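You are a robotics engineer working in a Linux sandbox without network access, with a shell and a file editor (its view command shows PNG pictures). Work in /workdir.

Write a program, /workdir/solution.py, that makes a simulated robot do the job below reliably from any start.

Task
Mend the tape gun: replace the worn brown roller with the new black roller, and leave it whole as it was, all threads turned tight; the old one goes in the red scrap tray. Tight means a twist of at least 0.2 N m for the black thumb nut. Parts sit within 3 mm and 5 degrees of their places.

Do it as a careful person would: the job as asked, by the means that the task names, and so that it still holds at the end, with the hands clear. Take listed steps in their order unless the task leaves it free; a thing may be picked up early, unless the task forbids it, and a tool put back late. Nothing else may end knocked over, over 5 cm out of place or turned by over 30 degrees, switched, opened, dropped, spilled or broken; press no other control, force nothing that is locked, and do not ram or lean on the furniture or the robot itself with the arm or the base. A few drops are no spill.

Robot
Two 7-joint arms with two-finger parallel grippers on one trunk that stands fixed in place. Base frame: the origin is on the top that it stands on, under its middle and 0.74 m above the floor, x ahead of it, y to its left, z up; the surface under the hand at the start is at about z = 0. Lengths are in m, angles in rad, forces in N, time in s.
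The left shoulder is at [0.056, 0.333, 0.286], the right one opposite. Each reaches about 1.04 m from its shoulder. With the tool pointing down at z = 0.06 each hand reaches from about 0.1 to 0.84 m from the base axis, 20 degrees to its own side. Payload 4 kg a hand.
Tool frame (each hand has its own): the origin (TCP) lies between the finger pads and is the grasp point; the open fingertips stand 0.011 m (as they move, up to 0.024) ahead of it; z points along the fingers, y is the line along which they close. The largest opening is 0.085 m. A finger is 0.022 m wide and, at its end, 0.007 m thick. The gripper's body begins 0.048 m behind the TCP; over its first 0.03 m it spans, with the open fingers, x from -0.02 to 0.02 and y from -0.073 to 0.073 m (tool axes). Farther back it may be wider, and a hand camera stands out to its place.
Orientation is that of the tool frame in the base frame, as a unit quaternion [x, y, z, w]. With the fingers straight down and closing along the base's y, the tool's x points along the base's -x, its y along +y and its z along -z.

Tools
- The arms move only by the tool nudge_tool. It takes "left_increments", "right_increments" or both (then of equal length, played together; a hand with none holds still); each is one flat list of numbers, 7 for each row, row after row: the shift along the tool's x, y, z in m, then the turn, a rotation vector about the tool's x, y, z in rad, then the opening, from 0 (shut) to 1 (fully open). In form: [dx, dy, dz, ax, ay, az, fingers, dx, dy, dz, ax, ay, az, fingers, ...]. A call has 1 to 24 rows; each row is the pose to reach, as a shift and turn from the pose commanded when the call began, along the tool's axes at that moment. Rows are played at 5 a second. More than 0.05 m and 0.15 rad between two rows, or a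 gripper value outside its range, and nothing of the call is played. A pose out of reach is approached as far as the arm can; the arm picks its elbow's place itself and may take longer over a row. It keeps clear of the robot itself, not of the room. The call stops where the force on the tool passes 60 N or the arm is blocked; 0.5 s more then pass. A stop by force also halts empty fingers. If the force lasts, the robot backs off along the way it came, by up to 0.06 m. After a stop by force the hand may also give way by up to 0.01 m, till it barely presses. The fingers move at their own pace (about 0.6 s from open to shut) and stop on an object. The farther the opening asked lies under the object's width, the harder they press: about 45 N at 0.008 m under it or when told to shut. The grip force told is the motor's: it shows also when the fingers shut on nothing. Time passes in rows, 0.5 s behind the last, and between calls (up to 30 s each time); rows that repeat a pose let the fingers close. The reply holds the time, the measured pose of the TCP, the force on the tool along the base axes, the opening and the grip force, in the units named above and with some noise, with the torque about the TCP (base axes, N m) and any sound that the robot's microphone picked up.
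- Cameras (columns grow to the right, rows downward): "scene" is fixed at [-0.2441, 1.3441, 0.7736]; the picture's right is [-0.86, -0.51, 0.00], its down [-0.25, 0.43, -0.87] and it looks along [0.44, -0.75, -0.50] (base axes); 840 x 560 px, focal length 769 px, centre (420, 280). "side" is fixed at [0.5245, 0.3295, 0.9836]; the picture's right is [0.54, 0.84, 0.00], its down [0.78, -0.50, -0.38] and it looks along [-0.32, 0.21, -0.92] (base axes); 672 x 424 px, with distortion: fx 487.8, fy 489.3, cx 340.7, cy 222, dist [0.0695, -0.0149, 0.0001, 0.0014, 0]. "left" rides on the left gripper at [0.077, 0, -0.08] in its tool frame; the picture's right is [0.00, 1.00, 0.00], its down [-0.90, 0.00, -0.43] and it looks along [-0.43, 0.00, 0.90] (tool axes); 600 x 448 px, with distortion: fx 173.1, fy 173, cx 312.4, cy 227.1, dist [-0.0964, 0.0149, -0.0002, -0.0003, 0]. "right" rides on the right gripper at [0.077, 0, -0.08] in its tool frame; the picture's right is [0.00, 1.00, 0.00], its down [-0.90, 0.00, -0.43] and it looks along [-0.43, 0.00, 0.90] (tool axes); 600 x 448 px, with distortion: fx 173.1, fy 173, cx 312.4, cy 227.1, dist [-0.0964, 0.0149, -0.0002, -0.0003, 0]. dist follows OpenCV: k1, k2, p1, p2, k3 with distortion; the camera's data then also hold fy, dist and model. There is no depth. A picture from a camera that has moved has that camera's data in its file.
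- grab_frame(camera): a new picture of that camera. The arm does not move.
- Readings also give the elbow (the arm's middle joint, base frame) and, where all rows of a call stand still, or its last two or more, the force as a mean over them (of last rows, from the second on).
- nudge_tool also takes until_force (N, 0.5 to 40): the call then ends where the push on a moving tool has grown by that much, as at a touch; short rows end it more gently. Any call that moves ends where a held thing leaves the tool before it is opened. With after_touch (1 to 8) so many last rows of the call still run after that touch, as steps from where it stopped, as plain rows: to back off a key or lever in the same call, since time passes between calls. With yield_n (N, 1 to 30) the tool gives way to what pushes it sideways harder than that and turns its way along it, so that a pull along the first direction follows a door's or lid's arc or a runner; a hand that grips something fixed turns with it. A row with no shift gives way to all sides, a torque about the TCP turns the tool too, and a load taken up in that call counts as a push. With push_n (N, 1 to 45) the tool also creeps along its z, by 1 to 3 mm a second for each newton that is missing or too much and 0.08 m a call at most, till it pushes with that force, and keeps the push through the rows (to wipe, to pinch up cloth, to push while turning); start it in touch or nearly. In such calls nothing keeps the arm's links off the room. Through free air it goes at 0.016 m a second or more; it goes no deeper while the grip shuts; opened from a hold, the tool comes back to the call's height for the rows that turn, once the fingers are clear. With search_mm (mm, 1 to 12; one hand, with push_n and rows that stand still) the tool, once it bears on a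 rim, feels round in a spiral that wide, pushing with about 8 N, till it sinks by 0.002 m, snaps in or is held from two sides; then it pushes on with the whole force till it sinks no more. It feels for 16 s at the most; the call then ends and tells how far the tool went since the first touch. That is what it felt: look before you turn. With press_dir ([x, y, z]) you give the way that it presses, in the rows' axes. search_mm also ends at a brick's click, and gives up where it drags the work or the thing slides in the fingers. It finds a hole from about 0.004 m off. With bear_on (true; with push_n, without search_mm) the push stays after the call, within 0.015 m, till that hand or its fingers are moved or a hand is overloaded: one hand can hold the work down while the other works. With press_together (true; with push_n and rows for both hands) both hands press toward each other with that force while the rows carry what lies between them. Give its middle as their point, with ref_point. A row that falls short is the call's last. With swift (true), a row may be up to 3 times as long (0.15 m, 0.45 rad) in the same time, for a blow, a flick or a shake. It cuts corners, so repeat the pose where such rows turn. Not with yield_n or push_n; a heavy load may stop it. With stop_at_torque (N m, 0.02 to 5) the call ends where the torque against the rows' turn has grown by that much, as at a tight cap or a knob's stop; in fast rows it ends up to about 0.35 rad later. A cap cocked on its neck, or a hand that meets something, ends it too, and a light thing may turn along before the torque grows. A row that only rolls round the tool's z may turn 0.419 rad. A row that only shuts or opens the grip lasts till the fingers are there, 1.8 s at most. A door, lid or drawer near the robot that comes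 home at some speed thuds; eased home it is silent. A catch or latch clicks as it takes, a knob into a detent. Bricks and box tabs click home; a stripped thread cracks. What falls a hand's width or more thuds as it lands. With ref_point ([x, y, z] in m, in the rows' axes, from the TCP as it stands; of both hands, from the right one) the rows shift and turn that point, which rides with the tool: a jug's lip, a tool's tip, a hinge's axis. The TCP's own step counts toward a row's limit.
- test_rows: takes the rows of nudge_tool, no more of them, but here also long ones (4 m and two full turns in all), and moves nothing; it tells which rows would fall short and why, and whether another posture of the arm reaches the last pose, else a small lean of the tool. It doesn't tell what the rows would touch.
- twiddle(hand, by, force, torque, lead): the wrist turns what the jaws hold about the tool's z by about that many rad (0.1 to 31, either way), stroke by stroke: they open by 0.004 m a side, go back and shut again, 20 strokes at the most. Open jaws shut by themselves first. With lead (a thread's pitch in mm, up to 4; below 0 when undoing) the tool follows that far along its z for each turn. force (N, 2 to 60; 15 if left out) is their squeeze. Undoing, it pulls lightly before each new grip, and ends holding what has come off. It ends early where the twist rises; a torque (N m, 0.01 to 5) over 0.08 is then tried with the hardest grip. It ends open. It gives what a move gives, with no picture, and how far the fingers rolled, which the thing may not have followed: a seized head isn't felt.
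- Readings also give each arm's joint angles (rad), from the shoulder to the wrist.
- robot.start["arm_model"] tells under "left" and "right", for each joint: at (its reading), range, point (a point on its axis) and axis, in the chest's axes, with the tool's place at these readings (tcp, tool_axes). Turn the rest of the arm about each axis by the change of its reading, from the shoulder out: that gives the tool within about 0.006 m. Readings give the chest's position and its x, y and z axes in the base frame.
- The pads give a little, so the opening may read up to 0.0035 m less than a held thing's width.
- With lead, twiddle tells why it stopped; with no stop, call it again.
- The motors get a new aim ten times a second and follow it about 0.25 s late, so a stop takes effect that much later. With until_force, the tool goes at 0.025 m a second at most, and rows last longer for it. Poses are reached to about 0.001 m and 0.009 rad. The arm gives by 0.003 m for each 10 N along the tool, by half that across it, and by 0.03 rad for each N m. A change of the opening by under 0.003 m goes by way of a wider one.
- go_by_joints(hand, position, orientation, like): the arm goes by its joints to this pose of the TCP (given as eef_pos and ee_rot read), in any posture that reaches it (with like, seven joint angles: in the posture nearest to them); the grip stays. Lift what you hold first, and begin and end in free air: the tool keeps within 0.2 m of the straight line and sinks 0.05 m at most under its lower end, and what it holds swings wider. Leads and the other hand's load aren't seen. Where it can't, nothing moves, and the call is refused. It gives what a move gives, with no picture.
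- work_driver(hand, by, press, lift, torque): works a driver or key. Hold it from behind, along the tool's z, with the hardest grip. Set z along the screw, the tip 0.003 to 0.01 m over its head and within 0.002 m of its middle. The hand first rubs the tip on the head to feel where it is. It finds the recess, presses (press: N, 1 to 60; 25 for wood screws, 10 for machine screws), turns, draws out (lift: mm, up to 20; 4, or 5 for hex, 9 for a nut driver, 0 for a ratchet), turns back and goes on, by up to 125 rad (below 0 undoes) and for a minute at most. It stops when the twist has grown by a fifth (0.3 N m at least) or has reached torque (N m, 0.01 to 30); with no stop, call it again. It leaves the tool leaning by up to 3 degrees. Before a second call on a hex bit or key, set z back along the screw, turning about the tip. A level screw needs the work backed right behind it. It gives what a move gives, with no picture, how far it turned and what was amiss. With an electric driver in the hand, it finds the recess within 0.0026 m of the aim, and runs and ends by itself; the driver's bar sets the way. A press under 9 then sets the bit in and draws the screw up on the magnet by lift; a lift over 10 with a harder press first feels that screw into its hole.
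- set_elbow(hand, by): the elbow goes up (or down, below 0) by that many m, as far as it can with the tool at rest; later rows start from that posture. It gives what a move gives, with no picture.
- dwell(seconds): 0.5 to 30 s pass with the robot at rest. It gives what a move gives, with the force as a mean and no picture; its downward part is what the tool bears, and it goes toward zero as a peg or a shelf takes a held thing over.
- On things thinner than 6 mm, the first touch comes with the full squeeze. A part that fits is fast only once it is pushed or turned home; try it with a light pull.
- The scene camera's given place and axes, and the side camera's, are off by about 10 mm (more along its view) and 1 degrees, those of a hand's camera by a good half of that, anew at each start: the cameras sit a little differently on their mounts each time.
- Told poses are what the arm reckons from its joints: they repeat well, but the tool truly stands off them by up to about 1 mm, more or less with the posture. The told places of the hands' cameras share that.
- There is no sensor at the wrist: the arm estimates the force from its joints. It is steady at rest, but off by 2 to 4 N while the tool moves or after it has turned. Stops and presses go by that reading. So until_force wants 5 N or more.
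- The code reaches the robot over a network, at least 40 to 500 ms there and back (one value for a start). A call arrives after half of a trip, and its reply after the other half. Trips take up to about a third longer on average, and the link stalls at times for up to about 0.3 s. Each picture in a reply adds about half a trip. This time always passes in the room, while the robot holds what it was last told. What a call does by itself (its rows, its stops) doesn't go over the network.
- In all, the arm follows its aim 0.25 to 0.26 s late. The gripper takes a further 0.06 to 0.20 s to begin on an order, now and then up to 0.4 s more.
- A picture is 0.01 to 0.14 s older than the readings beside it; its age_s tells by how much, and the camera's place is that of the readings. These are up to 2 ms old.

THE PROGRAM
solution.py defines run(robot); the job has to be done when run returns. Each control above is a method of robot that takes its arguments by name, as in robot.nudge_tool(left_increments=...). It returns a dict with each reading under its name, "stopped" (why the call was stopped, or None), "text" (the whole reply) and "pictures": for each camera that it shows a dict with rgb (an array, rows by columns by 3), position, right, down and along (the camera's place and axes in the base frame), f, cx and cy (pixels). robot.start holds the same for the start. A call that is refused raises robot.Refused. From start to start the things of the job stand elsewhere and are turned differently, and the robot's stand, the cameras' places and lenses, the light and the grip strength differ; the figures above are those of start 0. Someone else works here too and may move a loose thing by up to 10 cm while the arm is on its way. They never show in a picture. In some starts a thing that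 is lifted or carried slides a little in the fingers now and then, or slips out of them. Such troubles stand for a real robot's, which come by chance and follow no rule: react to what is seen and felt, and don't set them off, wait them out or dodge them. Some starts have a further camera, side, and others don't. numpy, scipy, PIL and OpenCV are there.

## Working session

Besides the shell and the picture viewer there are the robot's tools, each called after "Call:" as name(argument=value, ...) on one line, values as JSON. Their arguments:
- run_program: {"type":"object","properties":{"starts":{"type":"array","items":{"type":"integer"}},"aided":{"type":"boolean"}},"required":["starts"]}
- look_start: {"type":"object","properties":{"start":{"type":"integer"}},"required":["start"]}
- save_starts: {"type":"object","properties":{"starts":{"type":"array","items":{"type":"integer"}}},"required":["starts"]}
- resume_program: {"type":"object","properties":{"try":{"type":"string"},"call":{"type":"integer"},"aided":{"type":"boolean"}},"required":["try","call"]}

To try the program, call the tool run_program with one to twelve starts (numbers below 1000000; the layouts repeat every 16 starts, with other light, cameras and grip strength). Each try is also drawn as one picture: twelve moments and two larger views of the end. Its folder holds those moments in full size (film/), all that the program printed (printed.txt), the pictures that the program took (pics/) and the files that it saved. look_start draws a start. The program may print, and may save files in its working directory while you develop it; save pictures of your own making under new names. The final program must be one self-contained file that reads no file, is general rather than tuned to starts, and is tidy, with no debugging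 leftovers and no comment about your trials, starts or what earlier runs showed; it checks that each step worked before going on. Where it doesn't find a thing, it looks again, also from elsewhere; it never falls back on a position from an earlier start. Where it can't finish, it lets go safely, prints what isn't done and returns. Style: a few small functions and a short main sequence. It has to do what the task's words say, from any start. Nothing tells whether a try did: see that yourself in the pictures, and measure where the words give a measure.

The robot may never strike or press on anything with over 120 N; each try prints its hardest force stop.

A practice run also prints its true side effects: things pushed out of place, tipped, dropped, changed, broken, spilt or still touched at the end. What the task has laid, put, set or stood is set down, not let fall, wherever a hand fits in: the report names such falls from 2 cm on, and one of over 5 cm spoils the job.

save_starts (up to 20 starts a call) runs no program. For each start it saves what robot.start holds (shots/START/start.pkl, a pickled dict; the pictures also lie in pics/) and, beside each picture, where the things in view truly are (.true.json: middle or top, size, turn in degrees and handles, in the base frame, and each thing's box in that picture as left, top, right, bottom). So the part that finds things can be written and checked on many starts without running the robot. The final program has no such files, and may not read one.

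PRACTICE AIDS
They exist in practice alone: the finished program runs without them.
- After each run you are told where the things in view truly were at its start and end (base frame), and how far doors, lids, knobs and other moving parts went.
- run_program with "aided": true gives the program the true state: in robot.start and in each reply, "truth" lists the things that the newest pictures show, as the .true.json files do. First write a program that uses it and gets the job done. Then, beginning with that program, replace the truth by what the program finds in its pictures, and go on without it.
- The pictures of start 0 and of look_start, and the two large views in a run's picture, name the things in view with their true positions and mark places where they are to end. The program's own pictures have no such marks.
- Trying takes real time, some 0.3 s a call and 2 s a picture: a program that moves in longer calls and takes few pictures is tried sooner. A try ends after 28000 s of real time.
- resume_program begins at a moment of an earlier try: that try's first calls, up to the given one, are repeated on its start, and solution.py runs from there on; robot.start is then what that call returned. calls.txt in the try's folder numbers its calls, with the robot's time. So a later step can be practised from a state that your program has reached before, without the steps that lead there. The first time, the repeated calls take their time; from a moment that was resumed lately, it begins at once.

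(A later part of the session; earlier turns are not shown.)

```bash
cd /workdir && cat src/c_vision.py src/d_hand.py
```

```text
# ---------------------------------------------------------------- seeing

# Weights of red, green and blue under which a colour stands out from its surroundings.
CONTRAST = {'orange': (1, -1, 0), 'hole': (-1, 1, 0), 'blue': (-0.5, -0.5, 1), 'black': (-0.5, -0.5, 0),
            'brown': (-1, 0, 0), 'white': (0.3, 0.3, 0.4)}
# Ranges of hue (degrees), saturation and brightness, once the bench is scaled to BENCH_RGB.
COLOURS = {'bench': (15, 65, 0.13, 0.40, 105, 999), 'brown': (15, 65, 0.25, 0.55, 45, 150),
           'tan': (28, 60, 0.55, 1, 60, 999), 'orange': (6, 28, 0.62, 1, 45, 999),
           'red': (-20, 6, 0.45, 1, 45, 999), 'green': (95, 170, 0.35, 1, 35, 999),
           'blue': (-145, -85, 0.48, 1, 35, 999), 'black': (-180, 180, 0, 0.5, 0, 85)}
GROUNDS = 'bench', 'brown', 'red', 'green', 'orange'  # what a thing can stand on; shade looks brown
BENCH_RGB = np.array([200, 182, 150])
CELL, CORNER = 2 * MM, np.array([-0.1, -1.1])
BENCH = np.pad(np.moveaxis(np.mgrid[:500, :1100], 0, -1) * CELL + CORNER, ((0, 0), (0, 0), (0, 1)))
SEEN = 0.55  # the share of a thing's outline that must show for it to count as seen
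FLAT = (10 * MM, 10 * MM, 0, 0, 0, 10 * DEG)  # how a thing that stands on the bench may be off


class View:
    """A picture and its camera. A hand's camera shares that hand's mount correction."""

    def __init__(self, picture, mount=np.eye(4), blinds=()):
        self.lens, self.mount, self.blinds = picture, mount, list(blinds)
        self.told = np.eye(4)
        self.told[:3] = np.transpose([picture[key] for key in ('right', 'down', 'along', 'position')])
        self.rgb = cv2.GaussianBlur(picture['rgb'].astype(np.float32), (0, 0), 0.6)
        rgb = self.sample(self.pixels(BENCH[75:350:6, 250:950:6])).reshape(-1, 3)
        rgb = rgb[rgb.min(1) > 35]
        warmth = rgb[:, 0] / rgb[:, 2]
        if len(rgb) > 20:
            self.rgb *= BENCH_RGB / np.median(rgb[warmth >= np.median(warmth)], 0)

    @property
    def eye(self):
        return (self.told @ self.mount)[:3, 3]

    def pixels(self, points):
        lens = self.lens
        k1, k2, p1, p2, k3 = lens.get('dist', np.zeros(5))
        local = apply(inv(self.told @ self.mount), points)
        x, y = np.moveaxis(np.clip(local[..., :2] / np.maximum(local[..., 2:], MM), -2.6, 2.6), -1, 0)
        r = x * x + y * y
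        gain = np.maximum(1 + r * (k1 + r * (k2 + r * k3)), 0.7)
        u = x * gain + 2 * p1 * x * y + p2 * (r + 2 * x * x)
        v = y * gain + 2 * p2 * x * y + p1 * (r + 2 * y * y)
        return np.stack([lens['f'] * u + lens['cx'], lens.get('fy', lens['f']) * v + lens['cy']], -1)

    def sample(self, pixels):
        """The picture's values at a table of pixels; nan outside it."""
        values = cv2.remap(self.rgb, pixels.astype(np.float32), None, cv2.INTER_CUBIC)
        inside = (pixels > 2) & (pixels < np.array(self.rgb.shape[1::-1]) - 3)
        return np.where(inside.all(-1, keepdims=True), np.maximum(values, 1), np.nan)

    def colours(self, points):
        """For each colour, at which of a table of points the picture shows it."""
        rgb = self.sample(self.pixels(points))
        hue, saturation, value = np.moveaxis(cv2.cvtColor(rgb, cv2.COLOR_RGB2HSV), -1, 0)
        hue = (hue + 180) % 360 - 180
        masks = {name: (h0 <= hue) & (hue < h1) & (s0 <= saturation) & (saturation <= s1)
                 & (v0 <= value) & (value < v1) for name, (h0, h1, s0, s1, v0, v1) in COLOURS.items()}
        black = masks['black'] | (value < 30)
        return {**masks, 'black': black, 'dark': black, 'any': value > 0}

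    @cached_property
    def map(self):
        """The picture's colours, cast onto the cells of the bench."""
        return self.colours(BENCH)

    def cells(self, points):
        """The cells of the bench that lie behind these points."""
        eye = self.eye
        behind = eye[:2] + (points[:, :2] - eye[:2]) * eye[2] / np.maximum(eye[2] - points[:, 2:], 0.01)
        return np.round((behind - CORNER) / CELL).astype(np.int32)

    def paint(self, prisms):
        """Draws prisms, each with its pose and its shade, onto the cells of the bench."""
        canvas = np.zeros(BENCH.shape[:2], np.uint8)
        for prism, T, shade in prisms:
            hull = cv2.convexHull(self.cells(apply(T, prism.corners))[:, ::-1].copy())
            cv2.fillConvexPoly(canvas, hull, int(shade))
        return canvas


def at_cells(values, points):
    cells = np.clip((points[:, :2] - CORNER) / CELL, 0, np.array(values.shape) - 1).astype(int)
    return values[cells[:, 0], cells[:, 1]]


def grown(mask, cells):
    return cv2.dilate(np.uint8(mask), np.ones((2 * cells + 1,) * 2)) > 0


def overlap(mask, stencil):
    """How many cells of the mask the stencil covers, for each shift of the stencil."""
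    return cv2.filter2D(np.float32(mask), -1, np.float32(stencil), borderType=cv2.BORDER_CONSTANT)


def candidates(view, thing, others, rest=np.eye(4)):
    """Poses, resting as given, in which the thing would explain a patch of its colour; with scores."""
    hidden = view.paint((prism, other.pose, 1) for other in others + view.blinds for prism in other.shape
                        if prism.colour == thing.colour or other.pose[2, 3] + prism.corners[-1, 2] > 0.03)
    seen = view.map['any'] & ~grown(hidden, 2)
    clutter = seen & ~np.any([view.map[colour] for colour in GROUNDS if colour != thing.colour], 0)
    patches, _ = ndimage.label(grown(view.map[thing.colour] & seen, 1))
    corners = apply(rest, thing.corners())
    middle, span = (corners.min(0) + corners.max(0)) / 2, norm(np.ptp(corners, axis=0)) / CELL
    layers = sorted(thing.shape, key=lambda prism: apply(rest, prism.corners)[:, 2].max())
    shades = {colour: shade for shade, colour in enumerate({prism.colour for prism in layers}, 1)}
    for label, window in enumerate(ndimage.find_objects(patches), 1):
        cells = np.argwhere(patches[window] == label) + [window[0].start, window[1].start]
        if not 0.05 < len(cells) / span ** 2 < 3:
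            continue
        behind = np.r_[cells.mean(0) * CELL + CORNER, 0]
        centre = behind + (view.eye - behind) * middle[2] / view.eye[2]
        near = tuple(slice(max(int(cell - span), 0), int(cell + span)) for cell in cells.mean(0))
        for turn in np.arange(0, 360 / (thing.symmetry if rest[2, 2] > 0.9 else 1), 15) * DEG:
            T = pose(*centre, rz=turn) @ pose(*-middle) @ rest
            drawn = view.paint((prism, T, shades[prism.colour]) for prism in layers)[near]
            alike = sum(overlap(view.map[colour][near] & seen[near], drawn == shade)
                        for colour, shade in shades.items() if colour in view.map)
            shown = np.maximum(overlap(seen[near], drawn > 0), 0.7 * np.count_nonzero(drawn))
            score = alike / (1 + shown + overlap(clutter[near], grown(drawn, 5) & (drawn == 0)))
            shift = np.unravel_index(score.argmax(), score.shape) - np.array(score.shape) // 2
            yield score.max(), pose(*shift * CELL * (1 - middle[2] / view.eye[2])) @ T


def floor_under(view, thing, T):
    """The height that a thing stands at: that of the bench, or of a tray's floor or the gun's plate."""
    corners = apply(T, thing.corners())
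    around = view.colours((corners * 1.3 - corners.mean(0) * 0.3)[None] * [1, 1, 0])
    higher = sum(around[colour].sum() for colour in ('red', 'green', 'orange') if colour != thing.colour)
    return 4 * MM if higher > around['bench'].sum() else 0.0


def visible_outline(view, thing, T, others):
    """The points of the outline that should show as edges, their outward ways and their contrasts."""
    eye = apply(inv(T), view.eye)
    outlines = [(prism, *prism.silhouette(eye)) for prism in thing.shape if prism.colour in CONTRAST]
    owners = np.array([prism for prism, points, _ in outlines for _ in points])
    points, out = (np.concatenate([outline[i] for outline in outlines]) for i in (1, 2))
    depth, backdrop = np.full(len(points), np.inf), np.full(len(points), None)
    for shape, U in [(thing.shape, T), *((other.shape, other.pose) for other in others + view.blinds)]:
        for prism in shape:
            enter = prism.crossing(apply(inv(U), view.eye), apply(inv(U) @ T, points), 1.5 * MM)
            nearer = (enter < depth) & (owners != prism)
            depth[nearer], backdrop[nearer] = enter[nearer], prism.colour
    keep = (depth > 0.99) & (backdrop != [prism.colour for prism in owners])
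    return points[keep], out[keep], np.array([CONTRAST[prism.colour] for prism in owners])[keep]


def match_edges(view, thing, T, others, reach):
    """Outline points, the way across the outline, and the edge found within reach pixels (or nan)."""
    points, out, contrast = visible_outline(view, thing, T, others)
    if not len(points):
        return points, np.zeros((0, 2)), np.zeros((0, 2))
    along = np.cross(out, points - apply(inv(T), view.eye))
    at = view.pixels(apply(T, points))
    across = (view.pixels(apply(T, points + along * MM)) - at) @ [[0, 1], [-1, 0]]
    across /= norm(across, axis=1)[:, None] + 1e-12
    steps = np.arange(-reach - 1, reach + 1.01, 0.125)
    rgb = view.sample(at[:, None] + across[:, None] * steps[:, None])
    level = (rgb * contrast[:, None]).sum(2)
    shown = rgb.max((1, 2)) > 70  # neither outside the picture nor lost in the dark
    fall = (level[:, :-16] - level[:, 16:])[shown]
    best = fall.argmax(1)
    sharp = (fall.max(1) > 15) & (best > 0) & (best < fall.shape[1] - 1)
    offset = np.where(sharp, steps[best + 8], np.nan)
    return points[shown], across[shown], at[shown] + across[shown] * offset[:, None]


def fit(views, thing, T, others, spread=FLAT, frame=None, mount_spread=(0,) * 6, reaches=(6, 3, 2)):
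    """Moves the pose T, within about spread along the frame's axes, till the outline lies on the
    pictures' edges. Returns the share of the outline that does, and the pose."""
    frame = pose(*T[:3, 3]) if frame is None else frame
    spread, mount = np.r_[spread, mount_spread], views[0].mount
    told, free = mount.copy(), np.zeros(np.count_nonzero(spread))

    def moved(values):
        change = np.zeros(12)
        change[spread > 0] = values * spread[spread > 0]
        mount[:] = told @ pose(*change[6:])
        return frame @ pose(*change[:6]) @ inv(frame) @ T

    def misses(values):
        U = moved(values)
        off = [((view.pixels(apply(U, points)) - edge) * across).sum(1)
               for view, (points, across, edge) in zip(views, matches)]
        return np.nan_to_num(np.concatenate(off), nan=9)

    def costs(values):
        off = misses(values) * 5 / reach
        return np.r_[np.sign(off) * np.sqrt(np.log1p(off ** 2)), 1.5 * values]

    for reach in reaches:
        matches = [match_edges(view, thing, moved(free), others, reach) for view in views]
        free = least_squares(costs, free, max_nfev=25).x
    off = misses(free)
    return np.sum(abs(off) < 1.0) / max(len(off), 8), moved(free)


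# ---------------------------------------------------------------- a hand

HIGH, LOOKOUT = 0.15, 0.33  # heights of the TCP for carrying and for looking around
PAD = 18 * MM  # how far ahead of the TCP a thing is gripped


def facing(point, heading, lean=0.0):
    """The tool gripping a point from above, its camera toward heading and raised by lean."""
    return pose(*point, rz=heading) @ pose(ry=-lean) @ pose(rx=np.pi) @ pose(z=-PAD)


def at_height(T, height):
    return raised(T, max(height - T[2, 3], 0))


class Hand:
    def __init__(self, robot, side):
        self.robot, self.side, self.sign = robot, side, 1 if side == 'left' else -1
        self.shoulder = np.array([0.06, 0.33 * self.sign, 0.286])
        self.reply, self.opening = robot.start, 0.085
        self.mount = np.eye(4)  # how the camera truly sits, against what is told
        self.part, self.hold = None, None  # what it carries, and that part's pose in the tool frame

    def reading(self, name):
        return self.reply[f'{self.side}_{name}']

    @property
    def pose(self):
        return pose(*self.reading('eef_pos'), *Rotation.from_quat(self.reading('ee_rot')).as_rotvec())

    def view(self):
        picture = self.robot.grab_frame(camera=self.side)['pictures'][self.side]
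        return View(picture, self.mount, [gripper(self.pose, self.reading('width'))])

    def bearing(self, T):
        x, y = T[:2, 3] - self.shoulder[:2]
        return np.arctan2(y, x)

    def slack(self, tool):
        """By about how much a tool pose is in reach and clear of the other arm and the mast."""
        stretch = norm(apply(tool, [0, 0, -0.3095]) - self.shoulder)
        body = apply(tool, [[0, 0, -0.08], [0.04, 0, -0.1], [0, 0, -0.3]])[:, :2]
        from_arm = norm(body - self.shoulder[:2] * [1, -1], axis=1) - [0.12, 0.13, 0.12]
        from_mast = norm(body, axis=1) - [0.075, 0.1, 0.075]
        return min(stretch - 0.245, 0.725 - stretch, *from_arm, *from_mast)

    def rows(self, steps):
        numbers = [[*parts_of(step), np.clip(opening / 0.085, 0, 1)] for step, opening in steps]
        return {f'{self.side}_increments': np.ravel(numbers).tolist()}

    def can_reach(self, tool):
        steps = [(inv(self.pose) @ T, 0.04) for T in (*self.route(tool), tool)]
        return 'fall short' not in self.robot.test_rows(**self.rows(steps))['text']

    def play(self, steps, **options):
        """Plays rows, each a change of pose and an opening, and checks what the hand carries."""
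        self.reply = self.robot.nudge_tool(**self.rows(steps), **options)
        self.opening = steps[-1][1]
        part = self.part
        if part:
            part.pose = self.pose @ self.hold
            if self.reading('width') < part.width - 4 * MM:
                self.part = part.pose = None
                raise Trouble(f'the {part.name} slipped out of the fingers')

    def move(self, *targets, step=0.04, **options):
        """Goes straight through the targets. False if a touch that was asked for ended it."""
        for _ in range(6):
            start = here = self.pose
            path = []
            for index, target in enumerate(targets):
                change = parts_of(inv(here) @ target)
                count = int(max(norm(change[:3]) / step, norm(change[3:]) / 0.14)) + 1
                path += [(index, here @ pose(*change * (k + 1) / count)) for k in range(count)]
                here = target
            self.play([(inv(start) @ T, self.opening) for _, T in path[:24]], **options)
            if 'out of reach' in self.reply['text'] or self.reply['stopped'] and not options:
                raise Trouble(f'the {self.side} hand did not get where it was sent')
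            if self.reply['stopped'] or len(path) <= 24:
                return not self.reply['stopped']
            targets = targets[path[24][0]:]
        raise Trouble(f'the {self.side} hand makes no headway')

    def route(self, tool):
        """The way to above a tool pose: over everything on the bench, and round the robot."""
        start, end = at_height(self.pose, HIGH), at_height(tool, HIGH)
        halfway = start @ pose(*parts_of(inv(start) @ end) / 2)
        least = min(self.slack(start), self.slack(end), 0.01) - MM
        return start, next((T for T in nearby(halfway, 0.1) if self.slack(T) > least), halfway), end

    def travel(self, tool):
        self.move(*self.route(tool))

    def swing(self, tool):
        """Goes by the joints, high over the bench, into a plain elbow-up posture."""
        top = at_height(self.pose, 0.38)
        self.move(next((T for T in nearby(top, 0.2) if self.slack(T) > 0), top))
        bearing, turn = -self.sign * self.bearing(tool), -self.sign * heading_of(tool)
        self.reply = self.robot.go_by_joints(
            hand=self.side, position=tool[:3, 3].tolist(),
            orientation=Rotation.from_matrix(tool[:3, :3]).as_quat().tolist(),
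            like=[float(bearing), 0.5, 0.0, 1.4, 0.0, 1.2, float(wrap(turn - bearing))])

    def fingers(self, opening):
        self.play([(np.eye(4), opening)])

    def let_go(self):
        self.part = None
        self.fingers(self.reading('width') + 10 * MM)

    def twist(self):
        """The torque about the vertical, at rest."""
        return self.reading('wrist_torque')[2]
```

```bash
cd /workdir && cat src/e_bench.py src/f_job.py
```

```text
# ---------------------------------------------------------------- what is where on the bench

class Bench:
    def __init__(self, robot):
        self.robot, self.hands, self.hand = robot, [Hand(robot, 'left'), Hand(robot, 'right')], None
        self.gun, self.tray = tape_gun(), scrap_tray()
        self.nuts, self.cover, self.guard = [thumb_nut(42), thumb_nut(-42)], side_cover(), blue_guard()
        self.old, self.new = roller('worn roller', 'brown'), roller('new roller', 'black')
        self.parts = [*self.nuts, self.cover, self.guard, self.old, self.new]
        for part in self.parts[:-1]:
            part.mounted = part.seat
        self.slid = np.eye(4)  # how the robot has slid the gun from its place
        self.headroom = None  # for each cell, how far it is from anything tall

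    def others(self, thing):
        return [t for t in (self.gun, *self.parts) if t is not thing and t.pose is not None]

    def whole_gun(self):
        return Thing(self.gun.name, self.gun.shape + [
            prism.shifted(part.mounted[:3, 3])
            for part in self.parts if part.mounted is not None for prism in part.shape])

    def note(self, thing, T):
        thing.pose = T
        for part in self.parts:
            if part.mounted is not None:
                part.pose = self.gun.pose @ part.mounted

    def fixed_views(self):
        for camera in ('scene', 'side'):
            if camera in self.robot.start['pictures']:
                yield View(self.robot.grab_frame(camera=camera)['pictures'][camera])

    def vantage(self, x=0.03, y=0.0, z=LOOKOUT, heading=0):
        """A tool pose in reach near a place in the gun's frame."""
        tool = self.gun.pose @ facing((x, y, z - PAD), heading * DEG)
        return next((T for T in nearby(tool, 0.3) if self.hand.slack(T) > 0.025), tool)

    def overview(self, *place):
        self.hand.travel(self.vantage(*place))
        return self.hand.view()

    def wider_views(self):
        for place in ((0.03, 0), (0, 0.25), (0, -0.25), (0.1, 0.1, LOOKOUT, 90), (0.1, -0.45)):
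            if self.hand.can_reach(self.vantage(*place)):
                yield self.overview(*place)
        yield from self.fixed_views()

    def track(self, view, thing, T, reaches=(6, 3, 2)):
        """Fits a thing that stands near T to a view. Returns the share of its outline seen, and its pose."""
        if thing in self.parts:
            T = raised(T, floor_under(view, thing, T) - apply(T, thing.corners())[:, 2].min())
        turns = thing.symmetry <= 2 or T[2, 2] < 0.9
        return fit([view], thing, T, self.others(thing), (*FLAT[:5], FLAT[5] * turns), reaches=reaches)

    def search(self, view, thing):
        """Looks for a thing all over a view. True if it was found."""
        model, others, rests = thing, self.others(thing), [np.eye(4)]
        if thing is self.gun:
            model, others = self.whole_gun(), [part for part in others if part.mounted is None]
        elif thing in self.parts and thing is not self.cover:
            rests += [pose(ry=90 * DEG), pose(ry=-90 * DEG)][:1 if thing.symmetry > 1 else 2]
        found = sorted((c for rest in rests for c in candidates(view, model, others, rest)), key=first)
        fits = [(score, *self.track(view, thing, T, (10, 5, 3, 2))) for score, T in found[-4:] if score > 0.45]
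        fits = [(score + share, T) for score, share, T in fits if share > SEEN]
        if fits:
            self.note(thing, max(fits, key=first)[1])
        return bool(fits)

    def find(self, thing, *views):
        """Searches these views for a thing, then views from elsewhere."""
        thing.pose = thing.pose if thing is self.gun else None
        for group in (views, self.wider_views()):
            if any(self.search(view, thing) for view in group):
                return
        raise Trouble(f'the {thing.name} is nowhere to be seen')

    def look(self, thing):
        """Measures a thing, and what the hand holds, from where the hand is. Returns the view."""
        hand, view, before = self.hand, self.hand.view(), thing.pose
        if hand.part:
            self.look_in_hand(view)
        share, T = self.track(view, thing, before)
        if share > SEEN:
            self.note(thing, T)
        else:
            self.find(thing, view)
        if norm((thing.pose - before)[:3, 3]) > 15 * MM or not np.allclose(hand.pose, view.blinds[0].pose):
            raise Trouble(f'the {thing.name} is not where it was')
        return view

    def look_in_hand(self, view):
        hand, part = self.hand, self.hand.part
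        for scale, reaches in ((1, (4, 2, 2)), (4, (14, 8, 4, 2))):
            spread = scale * np.array([MM, 0, 1.5 * MM, 0, 3 * DEG, 0])
            share, T = fit([view], part, part.pose, self.others(part), spread, hand.pose @ pose(z=PAD),
                           reaches=reaches)
            if share > SEEN:
                part.pose, hand.hold = T, inv(hand.pose) @ T
                return

    def use(self, hand):
        """Swings the other hand aside and this one over the gun, and calibrates its camera on the gun."""
        idle, = (other for other in self.hands if other is not hand)
        away = heading_of(self.gun.pose) + idle.sign * 75 * DEG
        idle.swing(pose(*idle.shoulder[:2], rz=away) @ facing((0.45, 0, 0.36), 0))
        self.hand = hand
        hand.swing(self.vantage())
        hand.fingers(0.036)
        views = [hand.view()]
        self.find(self.gun, *views)
        across = np.sign(wrap(hand.bearing(self.gun.pose) - heading_of(self.gun.pose)))
        for x, y, z, heading in ((0.02, 0.13, 0.22, 0), (0, -0.12, 0.17, 0), (0.13, -0.02, HIGH, 90),
                                 (0.07, -0.03, HIGH, 140), (0, -0.02, HIGH, 90)):
            if hand.can_reach(self.vantage(x, y * across, z, heading * across)):
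                views.append(self.overview(x, y * across, z, heading * across))
                share, T = fit(views, self.whole_gun(), self.gun.pose, [], FLAT,
                               mount_spread=[8 * MM] * 3 + [DEG] * 3, reaches=(12, 8, 4, 2))
                self.note(self.gun, T)
        if len(views) < 3 or share < SEEN:
            hand.mount[:], self.hand = np.eye(4), None
            raise Trouble('the views of the tape gun do not agree')

    def room(self, without=None):
        """Looks around and returns, for each cell, how far it is from anything that is not bare bench."""
        view = self.overview()
        bare = view.map['bench'] | view.map['brown']
        if without:
            bare |= grown(view.paint((prism, self.gun.pose, 1) for prism in without.shape), 4)
        tall = ~np.any([view.map[colour] for colour in COLOURS], 0) & ~view.paint(
            (prism, other.pose, 1) for other in self.others(None) for prism in other.shape).astype(bool)
        self.headroom = ndimage.distance_transform_edt(~ndimage.binary_opening(tall, iterations=5)) * CELL
        return ndimage.distance_transform_edt(~ndimage.binary_opening(~bare)) * CELL


# ---------------------------------------------------------------- choosing how to hold things

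LEANS = np.array([0, 12, -12, 24, -24, 45, -45]) * DEG
STROKE = 90 * DEG  # the cover's rib leaves the fingers little more room than this round a nut


def easiest(bench, hand, tools, part=None):
    """Those of the tool poses that the hand should manage, the easiest and clearest first."""
    def cost(tool):
        total = abs(wrap(heading_of(tool) - 0.8 * hand.bearing(tool)))
        if part:
            corners = np.array([prism.corners for prism in gripper(tool, part.width + 12 * MM).shape[:4]])
            points = apply(tool, (corners[:, :, None] + corners[:, None]).reshape(-1, 3) / 2)
            total += sum(other.contains(points, 4 * MM).sum() for other in bench.others(part)) / 4
        if bench.headroom is not None:
            total += 2 * (at_cells(bench.headroom, apply(tool, [[0.09, 0, -0.08]]))[0] < 0.02)
        return total

    fair = [T for T in tools if T[2, 2] < -0.65 and abs(T[2, 1]) < 0.15 and hand.slack(T) > 0
            and hand.slack(at_height(T, HIGH)) > -8 * MM]
    return sorted(fair, key=cost)


def turned(part, T):
    """The poses in which the part would stand just as well as at T."""
    return [T @ pose(rz=k * 2 * np.pi / part.symmetry) for k in range(part.symmetry)]


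def grips(bench, hand, part, goal):
    """Tool poses in the part's frame with which the hand can take it and bring it to the goal."""
    count = max(part.symmetry, 2)
    for lean in LEANS[:5 if part.pose[2, 2] > 0.9 else 7]:
        tools = [part.pose @ facing(part.grip, k * 2 * np.pi / count, lean) for k in range(count)]
        for tool in easiest(bench, hand, tools, part)[:4]:
            grip = inv(part.pose) @ tool
            if goal is None or easiest(bench, hand, [T @ grip for T in turned(part, goal)]):
                yield grip


def hand_for(bench, part, goal):
    """The hand that can bring the part to the goal, by choice the one at work; None if neither can."""
    hands = sorted(bench.hands, key=lambda hand: hand is not bench.hand)
    return next((hand for hand in hands if next(grips(bench, hand, part, goal), None) is not None), None)


def across(hand, gun_pose):
    """The heading in the gun's frame, along the cover's rib, that suits this hand."""
    return np.copysign(90 * DEG, wrap(hand.bearing(gun_pose) - heading_of(gun_pose)))


def work_slack(bench, hand, T):
    """By how much the hand could do all the work on a gun that stands at T."""
    grips = [(nut, swing) for nut in bench.nuts for swing in (-STROKE / 2, STROKE / 2)] + [(bench.old, 0)]
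    tools = [T @ part.seat @ facing(part.grip, across(hand, T) + swing) for part, swing in grips]
    return min(min(hand.slack(tool), hand.slack(at_height(tool, HIGH))) for tool in tools)


def free_spot(bench, part, hands):
    """A pose on the bare bench, near the gun, where these hands can set the part down and take it."""
    room, corners = bench.room(), part.corners()
    middle = (corners.min(0) + corners.max(0))[:2] / 2
    needed = max(norm(corners[:, :2] - middle, axis=1).max() + 0.015, 0.055)
    spots = BENCH[::4, ::4][((room > needed) & (bench.headroom > 0.1))[::4, ::4]]
    for spot in sorted(spots, key=lambda spot: norm(spot - bench.gun.pose[:3, 3])):
        tools = [(hand, facing(spot + [0, 0, z], heading_of(bench.gun.pose) + heading))
                 for hand in hands for heading in (0, across(hand, bench.gun.pose)) for z in (0.01, HIGH)]
        if min(hand.slack(tool) for hand, tool in tools) > 0.02:
            return pose(*spot, rz=heading_of(bench.gun.pose)) @ pose(*-middle)
    raise Trouble(f'there is no free place for the {part.name}')


# ---------------------------------------------------------------- handling

def reach_for(bench, thing, grip, width):
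    """Closes in on a grip given in the thing's frame, looking on the way, and ends with the fingers round it."""
    hand = bench.hand
    hand.opening = width + 11 * MM
    hand.travel(thing.pose @ grip)
    for height in (30 * MM, 18 * MM):
        bench.look(thing)
        hand.move(raised(thing.pose @ grip, height), step=0.02)
    if not hand.move(thing.pose @ grip, step=4 * MM, until_force=8):
        if hand.pose[2, 3] > (thing.pose @ grip)[2, 3] + 3 * MM:
            raise Trouble(f'the fingers met something at the {thing.name}')


def take(bench, part, goal):
    """Picks the part up, with a hand and a grip that can bring it to the goal."""
    if bench.hand.part is part:
        return
    hand = hand_for(bench, part, goal)
    if hand is None:
        raise Trouble(f'the {part.name} is out of reach')
    if hand is not bench.hand:
        bench.use(hand)
    grip = next((g for g in grips(bench, hand, part, goal) if hand.can_reach(part.pose @ g)), None)
    if grip is None:
        raise Trouble(f'the {part.name} is out of reach')
    if part.mounted is None:
        reach_for(bench, part, grip, part.width)
    else:
        reach_for(bench, bench.gun, part.mounted @ grip, part.width)
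    hand.fingers(part.width - 9 * MM)
    if abs(hand.reading('width') - part.width) > 3 * MM:
        raise Trouble(f'the fingers did not close on the {part.name}')
    x, _, z, _, lean, _ = parts_of(inv(hand.pose) @ part.pose @ grip)
    hand.part, hand.hold = part, pose(x, 0, z, 0, lean, 0) @ inv(grip)
    if part.mounted is not None:
        draw_off(bench, part)
    hand.move(at_height(hand.pose, HIGH), step=0.02)


def draw_off(bench, part):
    """Draws the held part straight up off its pins, and sees that the gun stays behind."""
    hand, start = bench.hand, bench.hand.pose
    seat, part.mounted = part.mounted, None
    hand.move(raised(start, 7 * MM), step=2 * MM)
    share, T = fit([hand.view()], bench.gun, bench.gun.pose, bench.others(bench.gun),
                   [3 * MM] * 3 + [2 * DEG] * 3)
    if share > SEEN and (T @ seat)[2, 3] > seat[2, 3] + 4 * MM:
        hand.move(start, step=2 * MM, until_force=8)
        hand.let_go()
        part.mounted = seat
        raise Trouble(f'the {part.name} is still fast on the gun')
    hand.move(raised(start, part.rise + 4 * MM), step=5 * MM)


def carry(bench, goal):
    """Carries the held part to above the goal. Returns the turn about its z that it is to have there."""
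    hand = bench.hand
    tools = easiest(bench, hand, [T @ inv(hand.hold) for T in turned(hand.part, goal)], hand.part)
    tool = next((T for T in tools[:8] if hand.can_reach(T)), None)
    if tool is None:
        raise Trouble(f'the {hand.part.name} cannot be brought to its place in this grip')
    hand.travel(tool)
    return inv(goal) @ tool @ hand.hold


def set_down(bench, goal):
    """Lowers the held part till it stands at the goal, lets go, and sees that it stands there."""
    hand, part = bench.hand, bench.hand.part
    tool = goal @ inv(hand.hold)
    hand.move(raised(tool, 50 * MM), step=0.02)
    hand.move(raised(tool, 6 * MM), step=5 * MM, until_force=10)
    hand.move(raised(tool, -5 * MM), step=MM, until_force=5)
    if part.pose[2, 3] > goal[2, 3] + 12 * MM:
        raise Trouble(f'the {part.name} met something on its way down')
    hand.let_go()
    part.pose = goal
    hand.move(raised(hand.pose, 60 * MM), step=0.015)
    bench.look(part)


def feed(bench, seat):
    """Brings the held part over its pins and starts it on them; seat is in the gun's frame."""
    hand, part = bench.hand, bench.hand.part

    def tool(height):
        return raised(bench.gun.pose @ seat, part.rise + height) @ inv(hand.hold)

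    for height in (5 * MM, 2.5 * MM):
        bench.look(bench.gun)
        hand.move(tool(height), step=5 * MM, until_force=10)
    hand.move(tool(0.5 * MM), until_force=10)
    hand.move(tool(-5 * MM), step=MM, until_force=5)
    if hand.pose[2, 3] > tool(-3 * MM)[2, 3]:
        hand.play([(np.eye(4), hand.opening)] * 2, push_n=8, search_mm=3,
                  press_dir=(-hand.pose[2, :3]).tolist())
    return hand.pose[2, 3] < tool(-3 * MM)[2, 3]


def slide_home(bench, seat):
    """Guides the held part down its pins. True if it got to its seat, or to the start of its thread."""
    hand, part = bench.hand, bench.hand.part
    for force in (6, 10, 15):
        if not part.thread:
            bench.look(bench.gun)
        home = raised(bench.gun.pose @ seat, part.thread) @ inv(hand.hold)
        down = raised(hand.pose, home[2, 3] - hand.pose[2, 3] - 1.5 * MM)
        hand.move(down, step=2.5 * MM, until_force=force)
        if hand.pose[2, 3] < home[2, 3] + 2 * MM:
            return True
    return False


def height_on_gun(bench, part):
    """Looks, and returns how far a part on the gun stands above its seat."""
    view = bench.look(bench.gun)
    share, T = fit([view], part, part.pose, bench.others(part), (0.2 * MM, 0.2 * MM, 5 * MM, 0, 0, 0))
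    if share < SEEN:
        raise Trouble(f'the {part.name} does not show in its place')
    part.mounted = raised(part.seat, T[2, 3] - part.seat[2, 3])
    return T[2, 3] - part.seat[2, 3]


def nut_grip(bench, nut, height, way):
    """The tool pose in the gun's frame at which a stroke begins; way is 1 to tighten, -1 to undo."""
    heading = across(bench.hand, bench.gun.pose) + way * STROKE / 2
    return raised(nut.seat, np.clip(height, 0, nut.thread)) @ facing(nut.grip, heading)


def spin(bench, nut, height, way, strokes):
    """Turns a nut that runs freely by some strokes, and returns its height afterwards."""
    hand = bench.hand
    hand.opening = nut.width + 7 * MM
    hand.move(bench.gun.pose @ nut_grip(bench, nut, height, way))
    rolls = [pose(z=(1 + 2 * way) * k * 0.03 * MM, rz=way * k * STROKE / 4) for k in range(5)]
    stroke = [(roll, nut.width - 3 * MM) for roll in rolls] + [(roll, hand.opening) for roll in rolls[::-1]]
    hand.play(stroke * strokes)
    if hand.reply['stopped']:
        raise Trouble('the hand was stopped while it turned a thumb nut')
    return height_on_gun(bench, nut)


def slide_gun(bench, goal):
    """Slides the gun over the bench by its handle."""
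    hand, gun = bench.hand, bench.gun
    grip = facing((0.070, -0.086, 0.022), across(hand, gun.pose) + 12 * DEG)
    reach_for(bench, gun, grip, 0.034)
    before = gun.pose
    hand.fingers(0.02)
    hand.move(goal @ inv(gun.pose) @ hand.pose, step=5 * MM, until_force=20)
    hand.let_go()
    hand.move(at_height(hand.pose, HIGH))
    bench.note(gun, goal)
    try:
        bench.look(gun)
    finally:
        bench.slid = gun.pose @ inv(before) @ bench.slid


# ---------------------------------------------------------------- the steps of the job

def get_ready(bench):
    """Finds the gun, brings the better hand over it, and slides it into easy reach if need be."""
    gun = bench.gun
    if bench.hand is None:
        views = [*bench.fixed_views(), *(hand.view() for hand in bench.hands)]
        found = [c for view in views for c in candidates(view, bench.whole_gun(), [])]
        score, T = max(found, key=first, default=(0, None))
        if score < 0.45:
            raise Trouble('the tape gun is nowhere to be seen')
        bench.note(gun, T)
        nearer_first = sorted(bench.hands, key=lambda hand: norm(hand.shoulder - T[:3, 3]))
        bench.use(max(nearer_first, key=lambda hand: min(work_slack(bench, hand, T), 0.01)))
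    if work_slack(bench, bench.hand, gun.pose) < -2 * MM and bench.hand.part is None:
        room, outline = bench.room(bench.whole_gun()), bench.whole_gun().corners()
        outline = np.r_[outline, *np.linspace(outline[:8], np.roll(outline[:8], 1, 0), 8)]
        for T in nearby(gun.pose, 0.15):
            way = np.concatenate(np.linspace(apply(gun.pose, outline), apply(T, outline), 6))
            if at_cells(room, way).min() > 5 * MM and work_slack(bench, bench.hand, T) > 8 * MM:
                return slide_gun(bench, T)
        raise Trouble('the tape gun cannot be brought within reach')


def unscrew(bench, nut):
    """Turns a nut off its thread: till it stands at the top and rises no more."""
    height = nut.mounted[2, 3] - nut.seat[2, 3]
    reach_for(bench, bench.gun, nut_grip(bench, nut, height, -1), nut.width)
    heights = [spin(bench, nut, height, -1, 1)]
    while len(heights) < 3 or heights[-3] < nut.thread - 0.9 * MM:
        if len(heights) > 18:
            raise Trouble('a thumb nut does not come off its thread')
        heights.append(spin(bench, nut, heights[-1], -1, 2))


def set_aside(bench, part, hands=None):
    """Stands a part on a free place of the bench."""
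    if part.pose is None:
        bench.find(part)
    goal = free_spot(bench, part, hands or [bench.hand])
    take(bench, part, goal)
    goal = goal @ carry(bench, goal)
    bench.look_in_hand(bench.hand.view())
    set_down(bench, goal)


def fetch(bench, part, goal):
    """Takes a part for the goal; first stands it up, or hands it over by way of the bench, if need be."""
    if part.pose is None:
        bench.find(part)
    if bench.hand.part is not part:
        if part.pose[2, 2] < 0.9:
            set_aside(bench, part, [hand_for(bench, part, None) or bench.hand])
        if hand_for(bench, part, goal) is None:
            set_aside(bench, part, bench.hands)
    take(bench, part, goal)


def scrap(bench, part):
    """Stands a part in the middle of the red tray."""
    tray, floor = bench.tray, pose(z=4 * MM)
    if tray.pose is None:
        bench.find(tray)
    fetch(bench, part, tray.pose @ floor)
    turn = carry(bench, tray.pose @ floor)
    bench.look(tray)
    set_down(bench, tray.pose @ floor @ turn)


def put_on(bench, part):
    """Puts a part over its pins and down onto its seat; a nut, onto the start of its thread."""
    if part.mounted is None:
        fetch(bench, part, bench.gun.pose @ part.seat)
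        seat = part.seat @ carry(bench, bench.gun.pose @ part.seat)
        if not (feed(bench, seat) and slide_home(bench, seat)):
            bench.hand.move(at_height(bench.hand.pose, HIGH), step=5 * MM)
            set_aside(bench, part)
            raise Trouble(f'the {part.name} does not go onto its pins')
        bench.hand.let_go()
        part.mounted = raised(part.seat, part.thread)
        bench.hand.move(at_height(bench.hand.pose, 0.115), step=0.01)
    if abs(height_on_gun(bench, part) - part.thread) > 2.5 * MM:
        raise Trouble(f'the {part.name} does not sit in its place')


def screw_down(bench, nut):
    """Runs a nut down its thread to just short of the cover."""
    reach_for(bench, bench.gun, nut_grip(bench, nut, nut.mounted[2, 3] - nut.seat[2, 3], 1), nut.width)
    height = height_on_gun(bench, nut)
    for _ in range(16):
        if height < 1.1 * MM:
            return
        height = spin(bench, nut, height, 1, 2)
    raise Trouble('a thumb nut does not take its thread')


def tighten(bench, nut):
    """Turns a nut in small steps, pressing the gun onto the bench, till the twist that it bears is enough."""
    hand, gun = bench.hand, bench.gun
    for step in range(40):
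        if step % 4 == 0:
            if norm((hand.pose - gun.pose @ nut_grip(bench, nut, 0, 1))[:3, 3]) > 4 * MM:
                reach_for(bench, gun, nut_grip(bench, nut, 0, 1), nut.width)
            hand.move(gun.pose @ nut_grip(bench, nut, 0.5 * MM, 1))
        before = heading_of(gun.pose)
        hand.fingers(0)
        hand.play([(pose(rz=max(k, 0) * STROKE / 40), 0) for k in range(-3, 11)],
                  push_n=30, bear_on=True)
        twist = hand.twist()
        hand.fingers(nut.width + 7 * MM)
        twist -= hand.twist()
        height = height_on_gun(bench, nut)
        follows = wrap(before - heading_of(gun.pose))
        log('TIGHT', step, round(twist, 2), round(follows / DEG, 1), round(height / MM, 2))
        if twist > 0.3 and height < MM or follows > 3 * DEG:
            return
    raise Trouble('a thumb nut does not get tight')


def put_back(bench):
    """Slides the gun back to its place, if it was slid."""
    if not np.allclose(bench.slid, np.eye(4), atol=MM):
        slide_gun(bench, inv(bench.slid) @ bench.gun.pose)


def back_off(bench):
    """Lets go of anything that is not being carried, and rises clear."""
    hand = bench.hand
    if hand:
        if hand.part is None and hand.reading('gripper_force') > 2:
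            hand.let_go()
        hand.move(at_height(hand.pose, HIGH), step=0.01)


def attempt(bench, step, *things):
    """Does a step, beginning it again after a trouble. True if it got done."""
    for _ in range(6):
        try:
            back_off(bench)
            if step is not put_back:
                get_ready(bench)
            step(bench, *things)
            return True
        except (Trouble, bench.robot.Refused) as trouble:
            print(f'{step.__name__}: {trouble}')
    return False


def run(robot):
    bench = Bench(robot)
    steps = [(step, nut) for nut in bench.nuts for step in (unscrew, set_aside)]
    steps += [(set_aside, bench.cover), (set_aside, bench.guard), (scrap, bench.old)]
    steps += [(put_on, part) for part in (bench.new, bench.guard, bench.cover)]
    steps += [(step, nut) for nut in bench.nuts for step in (put_on, screw_down, tighten)]
    steps += [(put_back,)]
    while steps and attempt(bench, *steps[0]):
        steps.pop(0)
    if steps:
        print('Not done:', len(steps))
    back_off(bench)
    bench.hand.travel(bench.vantage())
```

```bash
cd /workdir && cat dev/hooks.py dev/build.sh dev/show.py dev/common.py dev/refit.py dev/ed.py
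```

```text
# ======== dev hooks
import time as _t, traceback as _tb, pickle as _pk
_T0=_t.time(); _LOG=open('log.txt','w'); _S=dict(t=0,n=0,truth=[],b=None,pic=0)
def log(*a): print(f"[{_S['n']} {_S['t']:.0f}s]",*a,file=_LOG,flush=True)
_print=print
def print(*a,**k):
    if 'file' not in k: log('!!',*a)
    _print(*a,**k)
_OFF={'tape gun':('orange tape gun',(56.1,-29.1,36)),'thumb nut':('black thumb nut',(0,0,6.5)),'side cover':('orange side cover',(-11,0,8)),'blue guard':('blue guard',(-16.1,6.5,25.2)),'worn roller':('worn brown roller',(0,0,23)),'new roller':('new black roller',(0,0,23)),'red scrap tray':('red scrap tray',(0,0,11))}
def _f(v,d=1): return '('+' '.join(f'{x:.{d}f}' for x in np.ravel(v))+')'
def _err(th,T=None):
    T=th.pose if T is None else T
    if T is None: return 'None'
    n,o=_OFF[th.name]; c=apply(T,np.array(o)*MM); ts=[t for t in _S['truth'] if t['name']==n and 'centre' in t]
    s=f"{_f(T[:3,3]/MM)} {heading_of(T)/DEG:.1f}d tilt {np.degrees(np.arccos(min(1,T[2,2]))):.1f}"
    if ts:
        t=min(ts,key=lambda t:norm(c-t['centre'])); s+=f" err {_f((c-t['centre'])/MM)} true {t['yaw']:.0f}d {t['tilt']}"
    return s
class _Robot:
    def __init__(s,r): s.r=r; s.start=r.start; s.Refused=r.Refused; _S['truth']=r.start.get('truth',[])
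    def __getattr__(s,name):
        def f(**k):
            r=getattr(s.r,name)(**k); _S['n']+=1; _S['t']=r.get('t',_S['t'])
            if r.get('truth'):
                for t in r['truth']:
                    old=[norm(np.subtract(o['centre'],t['centre'])) for o in _S['truth'] if o['name']==t['name'] and 'centre' in o and 'centre' in t]
                    h=_S['b'] and _S['b'].hand; held=h and h.part and _OFF[h.part.name][0]==t['name']
                    if old and min(old)>0.005 and not held: log('   MOVED',t['name'],t['centre'],t['yaw'],t['tilt'],f'by {min(old)*1000:.0f}')
                _S['truth']=r['truth']
            if name=='grab_frame': _S['pic']+=1
            if name=='test_rows' and 'short' in r['text']: log('   test',r['text'][:130])
            if name=='nudge_tool':
                side='left' if 'left_increments' in k else 'right'; o={a:b for a,b in k.items() if 'incr' not in a and a!='press_dir'}
                extra=[l[:170] for l in r['text'].split('\n') if not l.startswith(('left_','right_','left joints','right joints','chest','t:')) and 'as much as was asked' not in l]
                if r['stopped'] or extra or 'push_n' in k: log('   call',o,_f(np.array(r[side+'_eef_pos'])/MM),'F',r[side+'_contact_force'],'w',r[side+'_width'],r[side+'_gripper_force'],'STOP' if r['stopped'] else '',extra or '')
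            return r
        return f
def _wrap(owner,name,before=None,after=None):
    g=owner[name] if isinstance(owner,dict) else getattr(owner,name)
    def f(*a,**k):
        if before: before(*a,**k)
        r=g(*a,**k)
        if after: after(r,*a,**k)
        return r
    f.__name__=name
    owner.__setitem__(name,f) if isinstance(owner,dict) else setattr(owner,name,f)
_FITS=[]
def _afterfit(r,views,th,T,others,spread=FLAT,*a,**k):
    log(f"  p{_S['pic']} fit",th.name,''.join(c for c,s in zip('xyzabc',spread) if s),f'{r[0]:.2f}',_err(th,r[1]),'mount '+_f(parts_of(views[0].mount)/([MM]*3+[DEG]*3),2) if 'mount_spread' in k else '')
    v=views[-1]; _FITS.append(dict(pic=_S['pic'],name=th.name,share=r[0],T=r[1],T0=T,spread=spread,told=v.told,mount=v.mount.copy(),others=[(o.name,o.pose) for o in others],truth=_S['truth'],width=_S['b'].hand.reading('width'),tool=_S['b'].hand.pose,calib='mount_spread' in k))
_wrap(globals(),'fit',after=_afterfit)
_wrap(globals(),'attempt',before=lambda b,s,*t:(_S.update(b=b),log('STEP',s.__name__,*[x.name for x in t],f'rt {_t.time()-_T0:.0f}')),after=lambda *a:_pk.dump(_FITS,open('fits.pkl','wb')))
_wrap(Bench,'use',before=lambda b,h:log(' USE',h.side,_err(b.gun)))
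for _n in ('take','feed','slide_home','carry'):
    _wrap(globals(),_n,after=lambda r,b,*a,n=_n:log(' ',n.upper(),r if isinstance(r,(bool,np.bool_)) else '',_err(b.hand.part),'tool',_f(b.hand.pose[:3,3]/MM),f"h {heading_of(b.hand.pose)/DEG:.0f} lean {np.degrees(np.arcsin(b.hand.pose[2,0])):.0f} w {b.hand.reading('width')} g {b.hand.reading('gripper_force')}"))
_wrap(globals(),'slide_gun',before=lambda b,g:log(' SLIDE',_f((g-b.gun.pose)[:2,3]/MM)))
_wrap(globals(),'spin',after=lambda r,b,n,*a:log('  SPIN',a[1:],f'h {r/MM:.2f} nut in tool',_f((inv(b.hand.pose)@b.gun.pose@n.seat@pose(z=0.01))[:3,3]/MM)))
_run=run
def run(robot):
    try: _run(_Robot(robot)); log('END',f'rt {_t.time()-_T0:.0f}')
    except BaseException: log(_tb.format_exc()); _pk.dump(_FITS,open('fits.pkl','wb')); raise
cd /workdir; if [ "$1" = final ]; then cat src/*.py > solution.py; else cat src/*.py dev/hooks.py $@ > solution.py; fi; python -c "exec(open('/workdir/solution.py').read().replace(\"open('log.txt','w')\",'None'))" && wc -l solution.py
# usage: show.py cols run:pic ...   overlays of all fits made on that picture
exec(open('dev/common.py').read())
MK={'tape gun':tape_gun,'thumb nut':lambda:thumb_nut(0),'side cover':side_cover,'blue guard':blue_guard,'worn roller':lambda:roller('worn roller','brown'),'new roller':lambda:roller('new roller','black'),'red scrap tray':scrap_tray}
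def mk(n,T=None): t=MK[n](); t.pose=T; return t
def pics(d): return sorted((f for f in glob.glob(d+'/pics/*.png') if '/000_' not in f),key=lambda f:int(f.split('/')[-1].split('_')[0]))
def viewof(d,f):
    return View(load(pics(d)[f['pic']-1]),f['mount'].copy(),[gripper(f['tool'],f['width'])])
if __name__=='__main__':
    ims=[]; import os; full=os.environ.get('FULL')
    for a in sys.argv[2:]:
        r,ps=a.split(':'); n,s=r.split('_'); d=f'runs/{int(n):03d}_start{s}'; F=pickle.load(open(d+'/fits.pkl','rb'))
        for p in ps.split(','):
            fs=[f for f in F if f['pic']==int(p)]
            v=viewof(d,fs[-1]) if fs else View(load(pics(d)[int(p)-1]))
            it=[(mk(f['name']),f['T'],[mk(*o) for o in f['others']]) for f in {f['name']:f for f in sorted(fs,key=lambda f:f['share'])}.values()]
            im=cv2.resize(draw(v,it,1,(0,0,999,999)),(600,448)) if full else draw(v,it,3,(210,150,410,310)).copy()
            cv2.putText(im,f'{r}:{p}',(3,14),0,0.5,(255,255,0)); ims.append(im)
    grid(ims,int(sys.argv[1]),'v/a.png')
import sys,glob,pickle,json,time; sys.path.insert(0,'dev')
from util import load, Image
for _f in sorted(glob.glob('src/*.py')): exec(compile(open(_f).read(),_f,'exec'))
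GP=np.load('dev/gunposes.npy')
def truths(i):
    d={}
    for f in glob.glob(f'shots/{i}/pics/*.true.json'):
        j=json.load(open(f)); j=j if isinstance(j,list) else j.get('things',j)
        for t in j:
            if 'centre' in t: d[t['name']]=t
    return d
PAL={'bench':(230,210,170),'brown':(120,80,30),'tan':(200,160,0),'orange':(255,110,0),'red':(220,0,60),'green':(0,170,0),'blue':(0,0,255),'black':(0,0,0)}
def labelmap(v):
    im=np.full(BENCH.shape,255,np.uint8); im[v.map['any']]=(170,190,200)
    for k,c in PAL.items(): im[v.map[k]]=c
    return im
def draw(v,items,sc=3,crop=(170,90,470,330)):
    im=cv2.resize(v.lens['rgb'],None,fx=sc,fy=sc,interpolation=cv2.INTER_CUBIC)
    for thing,T,others in items:
        p,a,e=match_edges(v,thing,T,others,2)
        for u in v.pixels(apply(T,p)): cv2.circle(im,tuple(np.clip((u+0.5)*sc,-9,9999).astype(int)),1,(0,255,0),-1)
        for u in e[~np.isnan(e[:,0])]: cv2.circle(im,tuple(np.clip((u+0.5)*sc,-9,9999).astype(int)),0,(255,255,255),-1)
    return im[crop[1]*sc:crop[3]*sc,crop[0]*sc:crop[2]*sc]
def grid(ims,cols,out):
    ims=list(ims); ims+=[ims[0]*0]*(-len(ims)%cols)
    Image.fromarray(np.vstack([np.hstack(ims[k:k+cols]) for k in range(0,len(ims),cols)])).save(out)
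CAM = np.eye(4); CAM[:3] = np.transpose([[0,1,0],[-0.9020,0,-0.4317],[-0.4317,0,0.9020],[0.0774,0,-0.0797]])
def handview(p,w=0.085,mount=None):
    v=View(load(p) if isinstance(p,str) else p,np.eye(4) if mount is None else mount); v.blinds=[gripper(v.told@inv(CAM),w)]; return v
# usage: refit.py name run...   redo the recorded fits of that thing with the current code
src=open('dev/show.py').read(); __name__='x'; exec(src)
h=open('dev/hooks.py').read(); _S={}; exec(h[h.index('_OFF='):h.index('class _Robot')])
for r in sys.argv[2:]:
    n,s=r.split('_'); d=f'runs/{int(n):03d}_start{s}'
    for f in pickle.load(open(d+'/fits.pkl','rb')):
        if sys.argv[1] in f['name'] and not f['calib']:
            th=mk(f['name']); _S['truth']=f['truth']; held=f['spread'][1]==0
            sh,T=fit([viewof(d,f)],th,f['T0'],[mk(*o) for o in f['others']],f['spread'],f['tool']@pose(z=PAD) if held else None)
            print(r,f['pic'],'held' if held else '',f"{f['share']:.2f}->{sh:.2f}",_err(th,T))
def ed(f,*pairs):
    import glob
    f,=glob.glob(f'/workdir/src/{f}_*.py'); s=open(f).read()
    for a,b in zip(pairs[::2],pairs[1::2]):
        assert s.count(a)==1,(s.count(a),a); s=s.replace(a,b)
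    open(f,'w').write(s)
```

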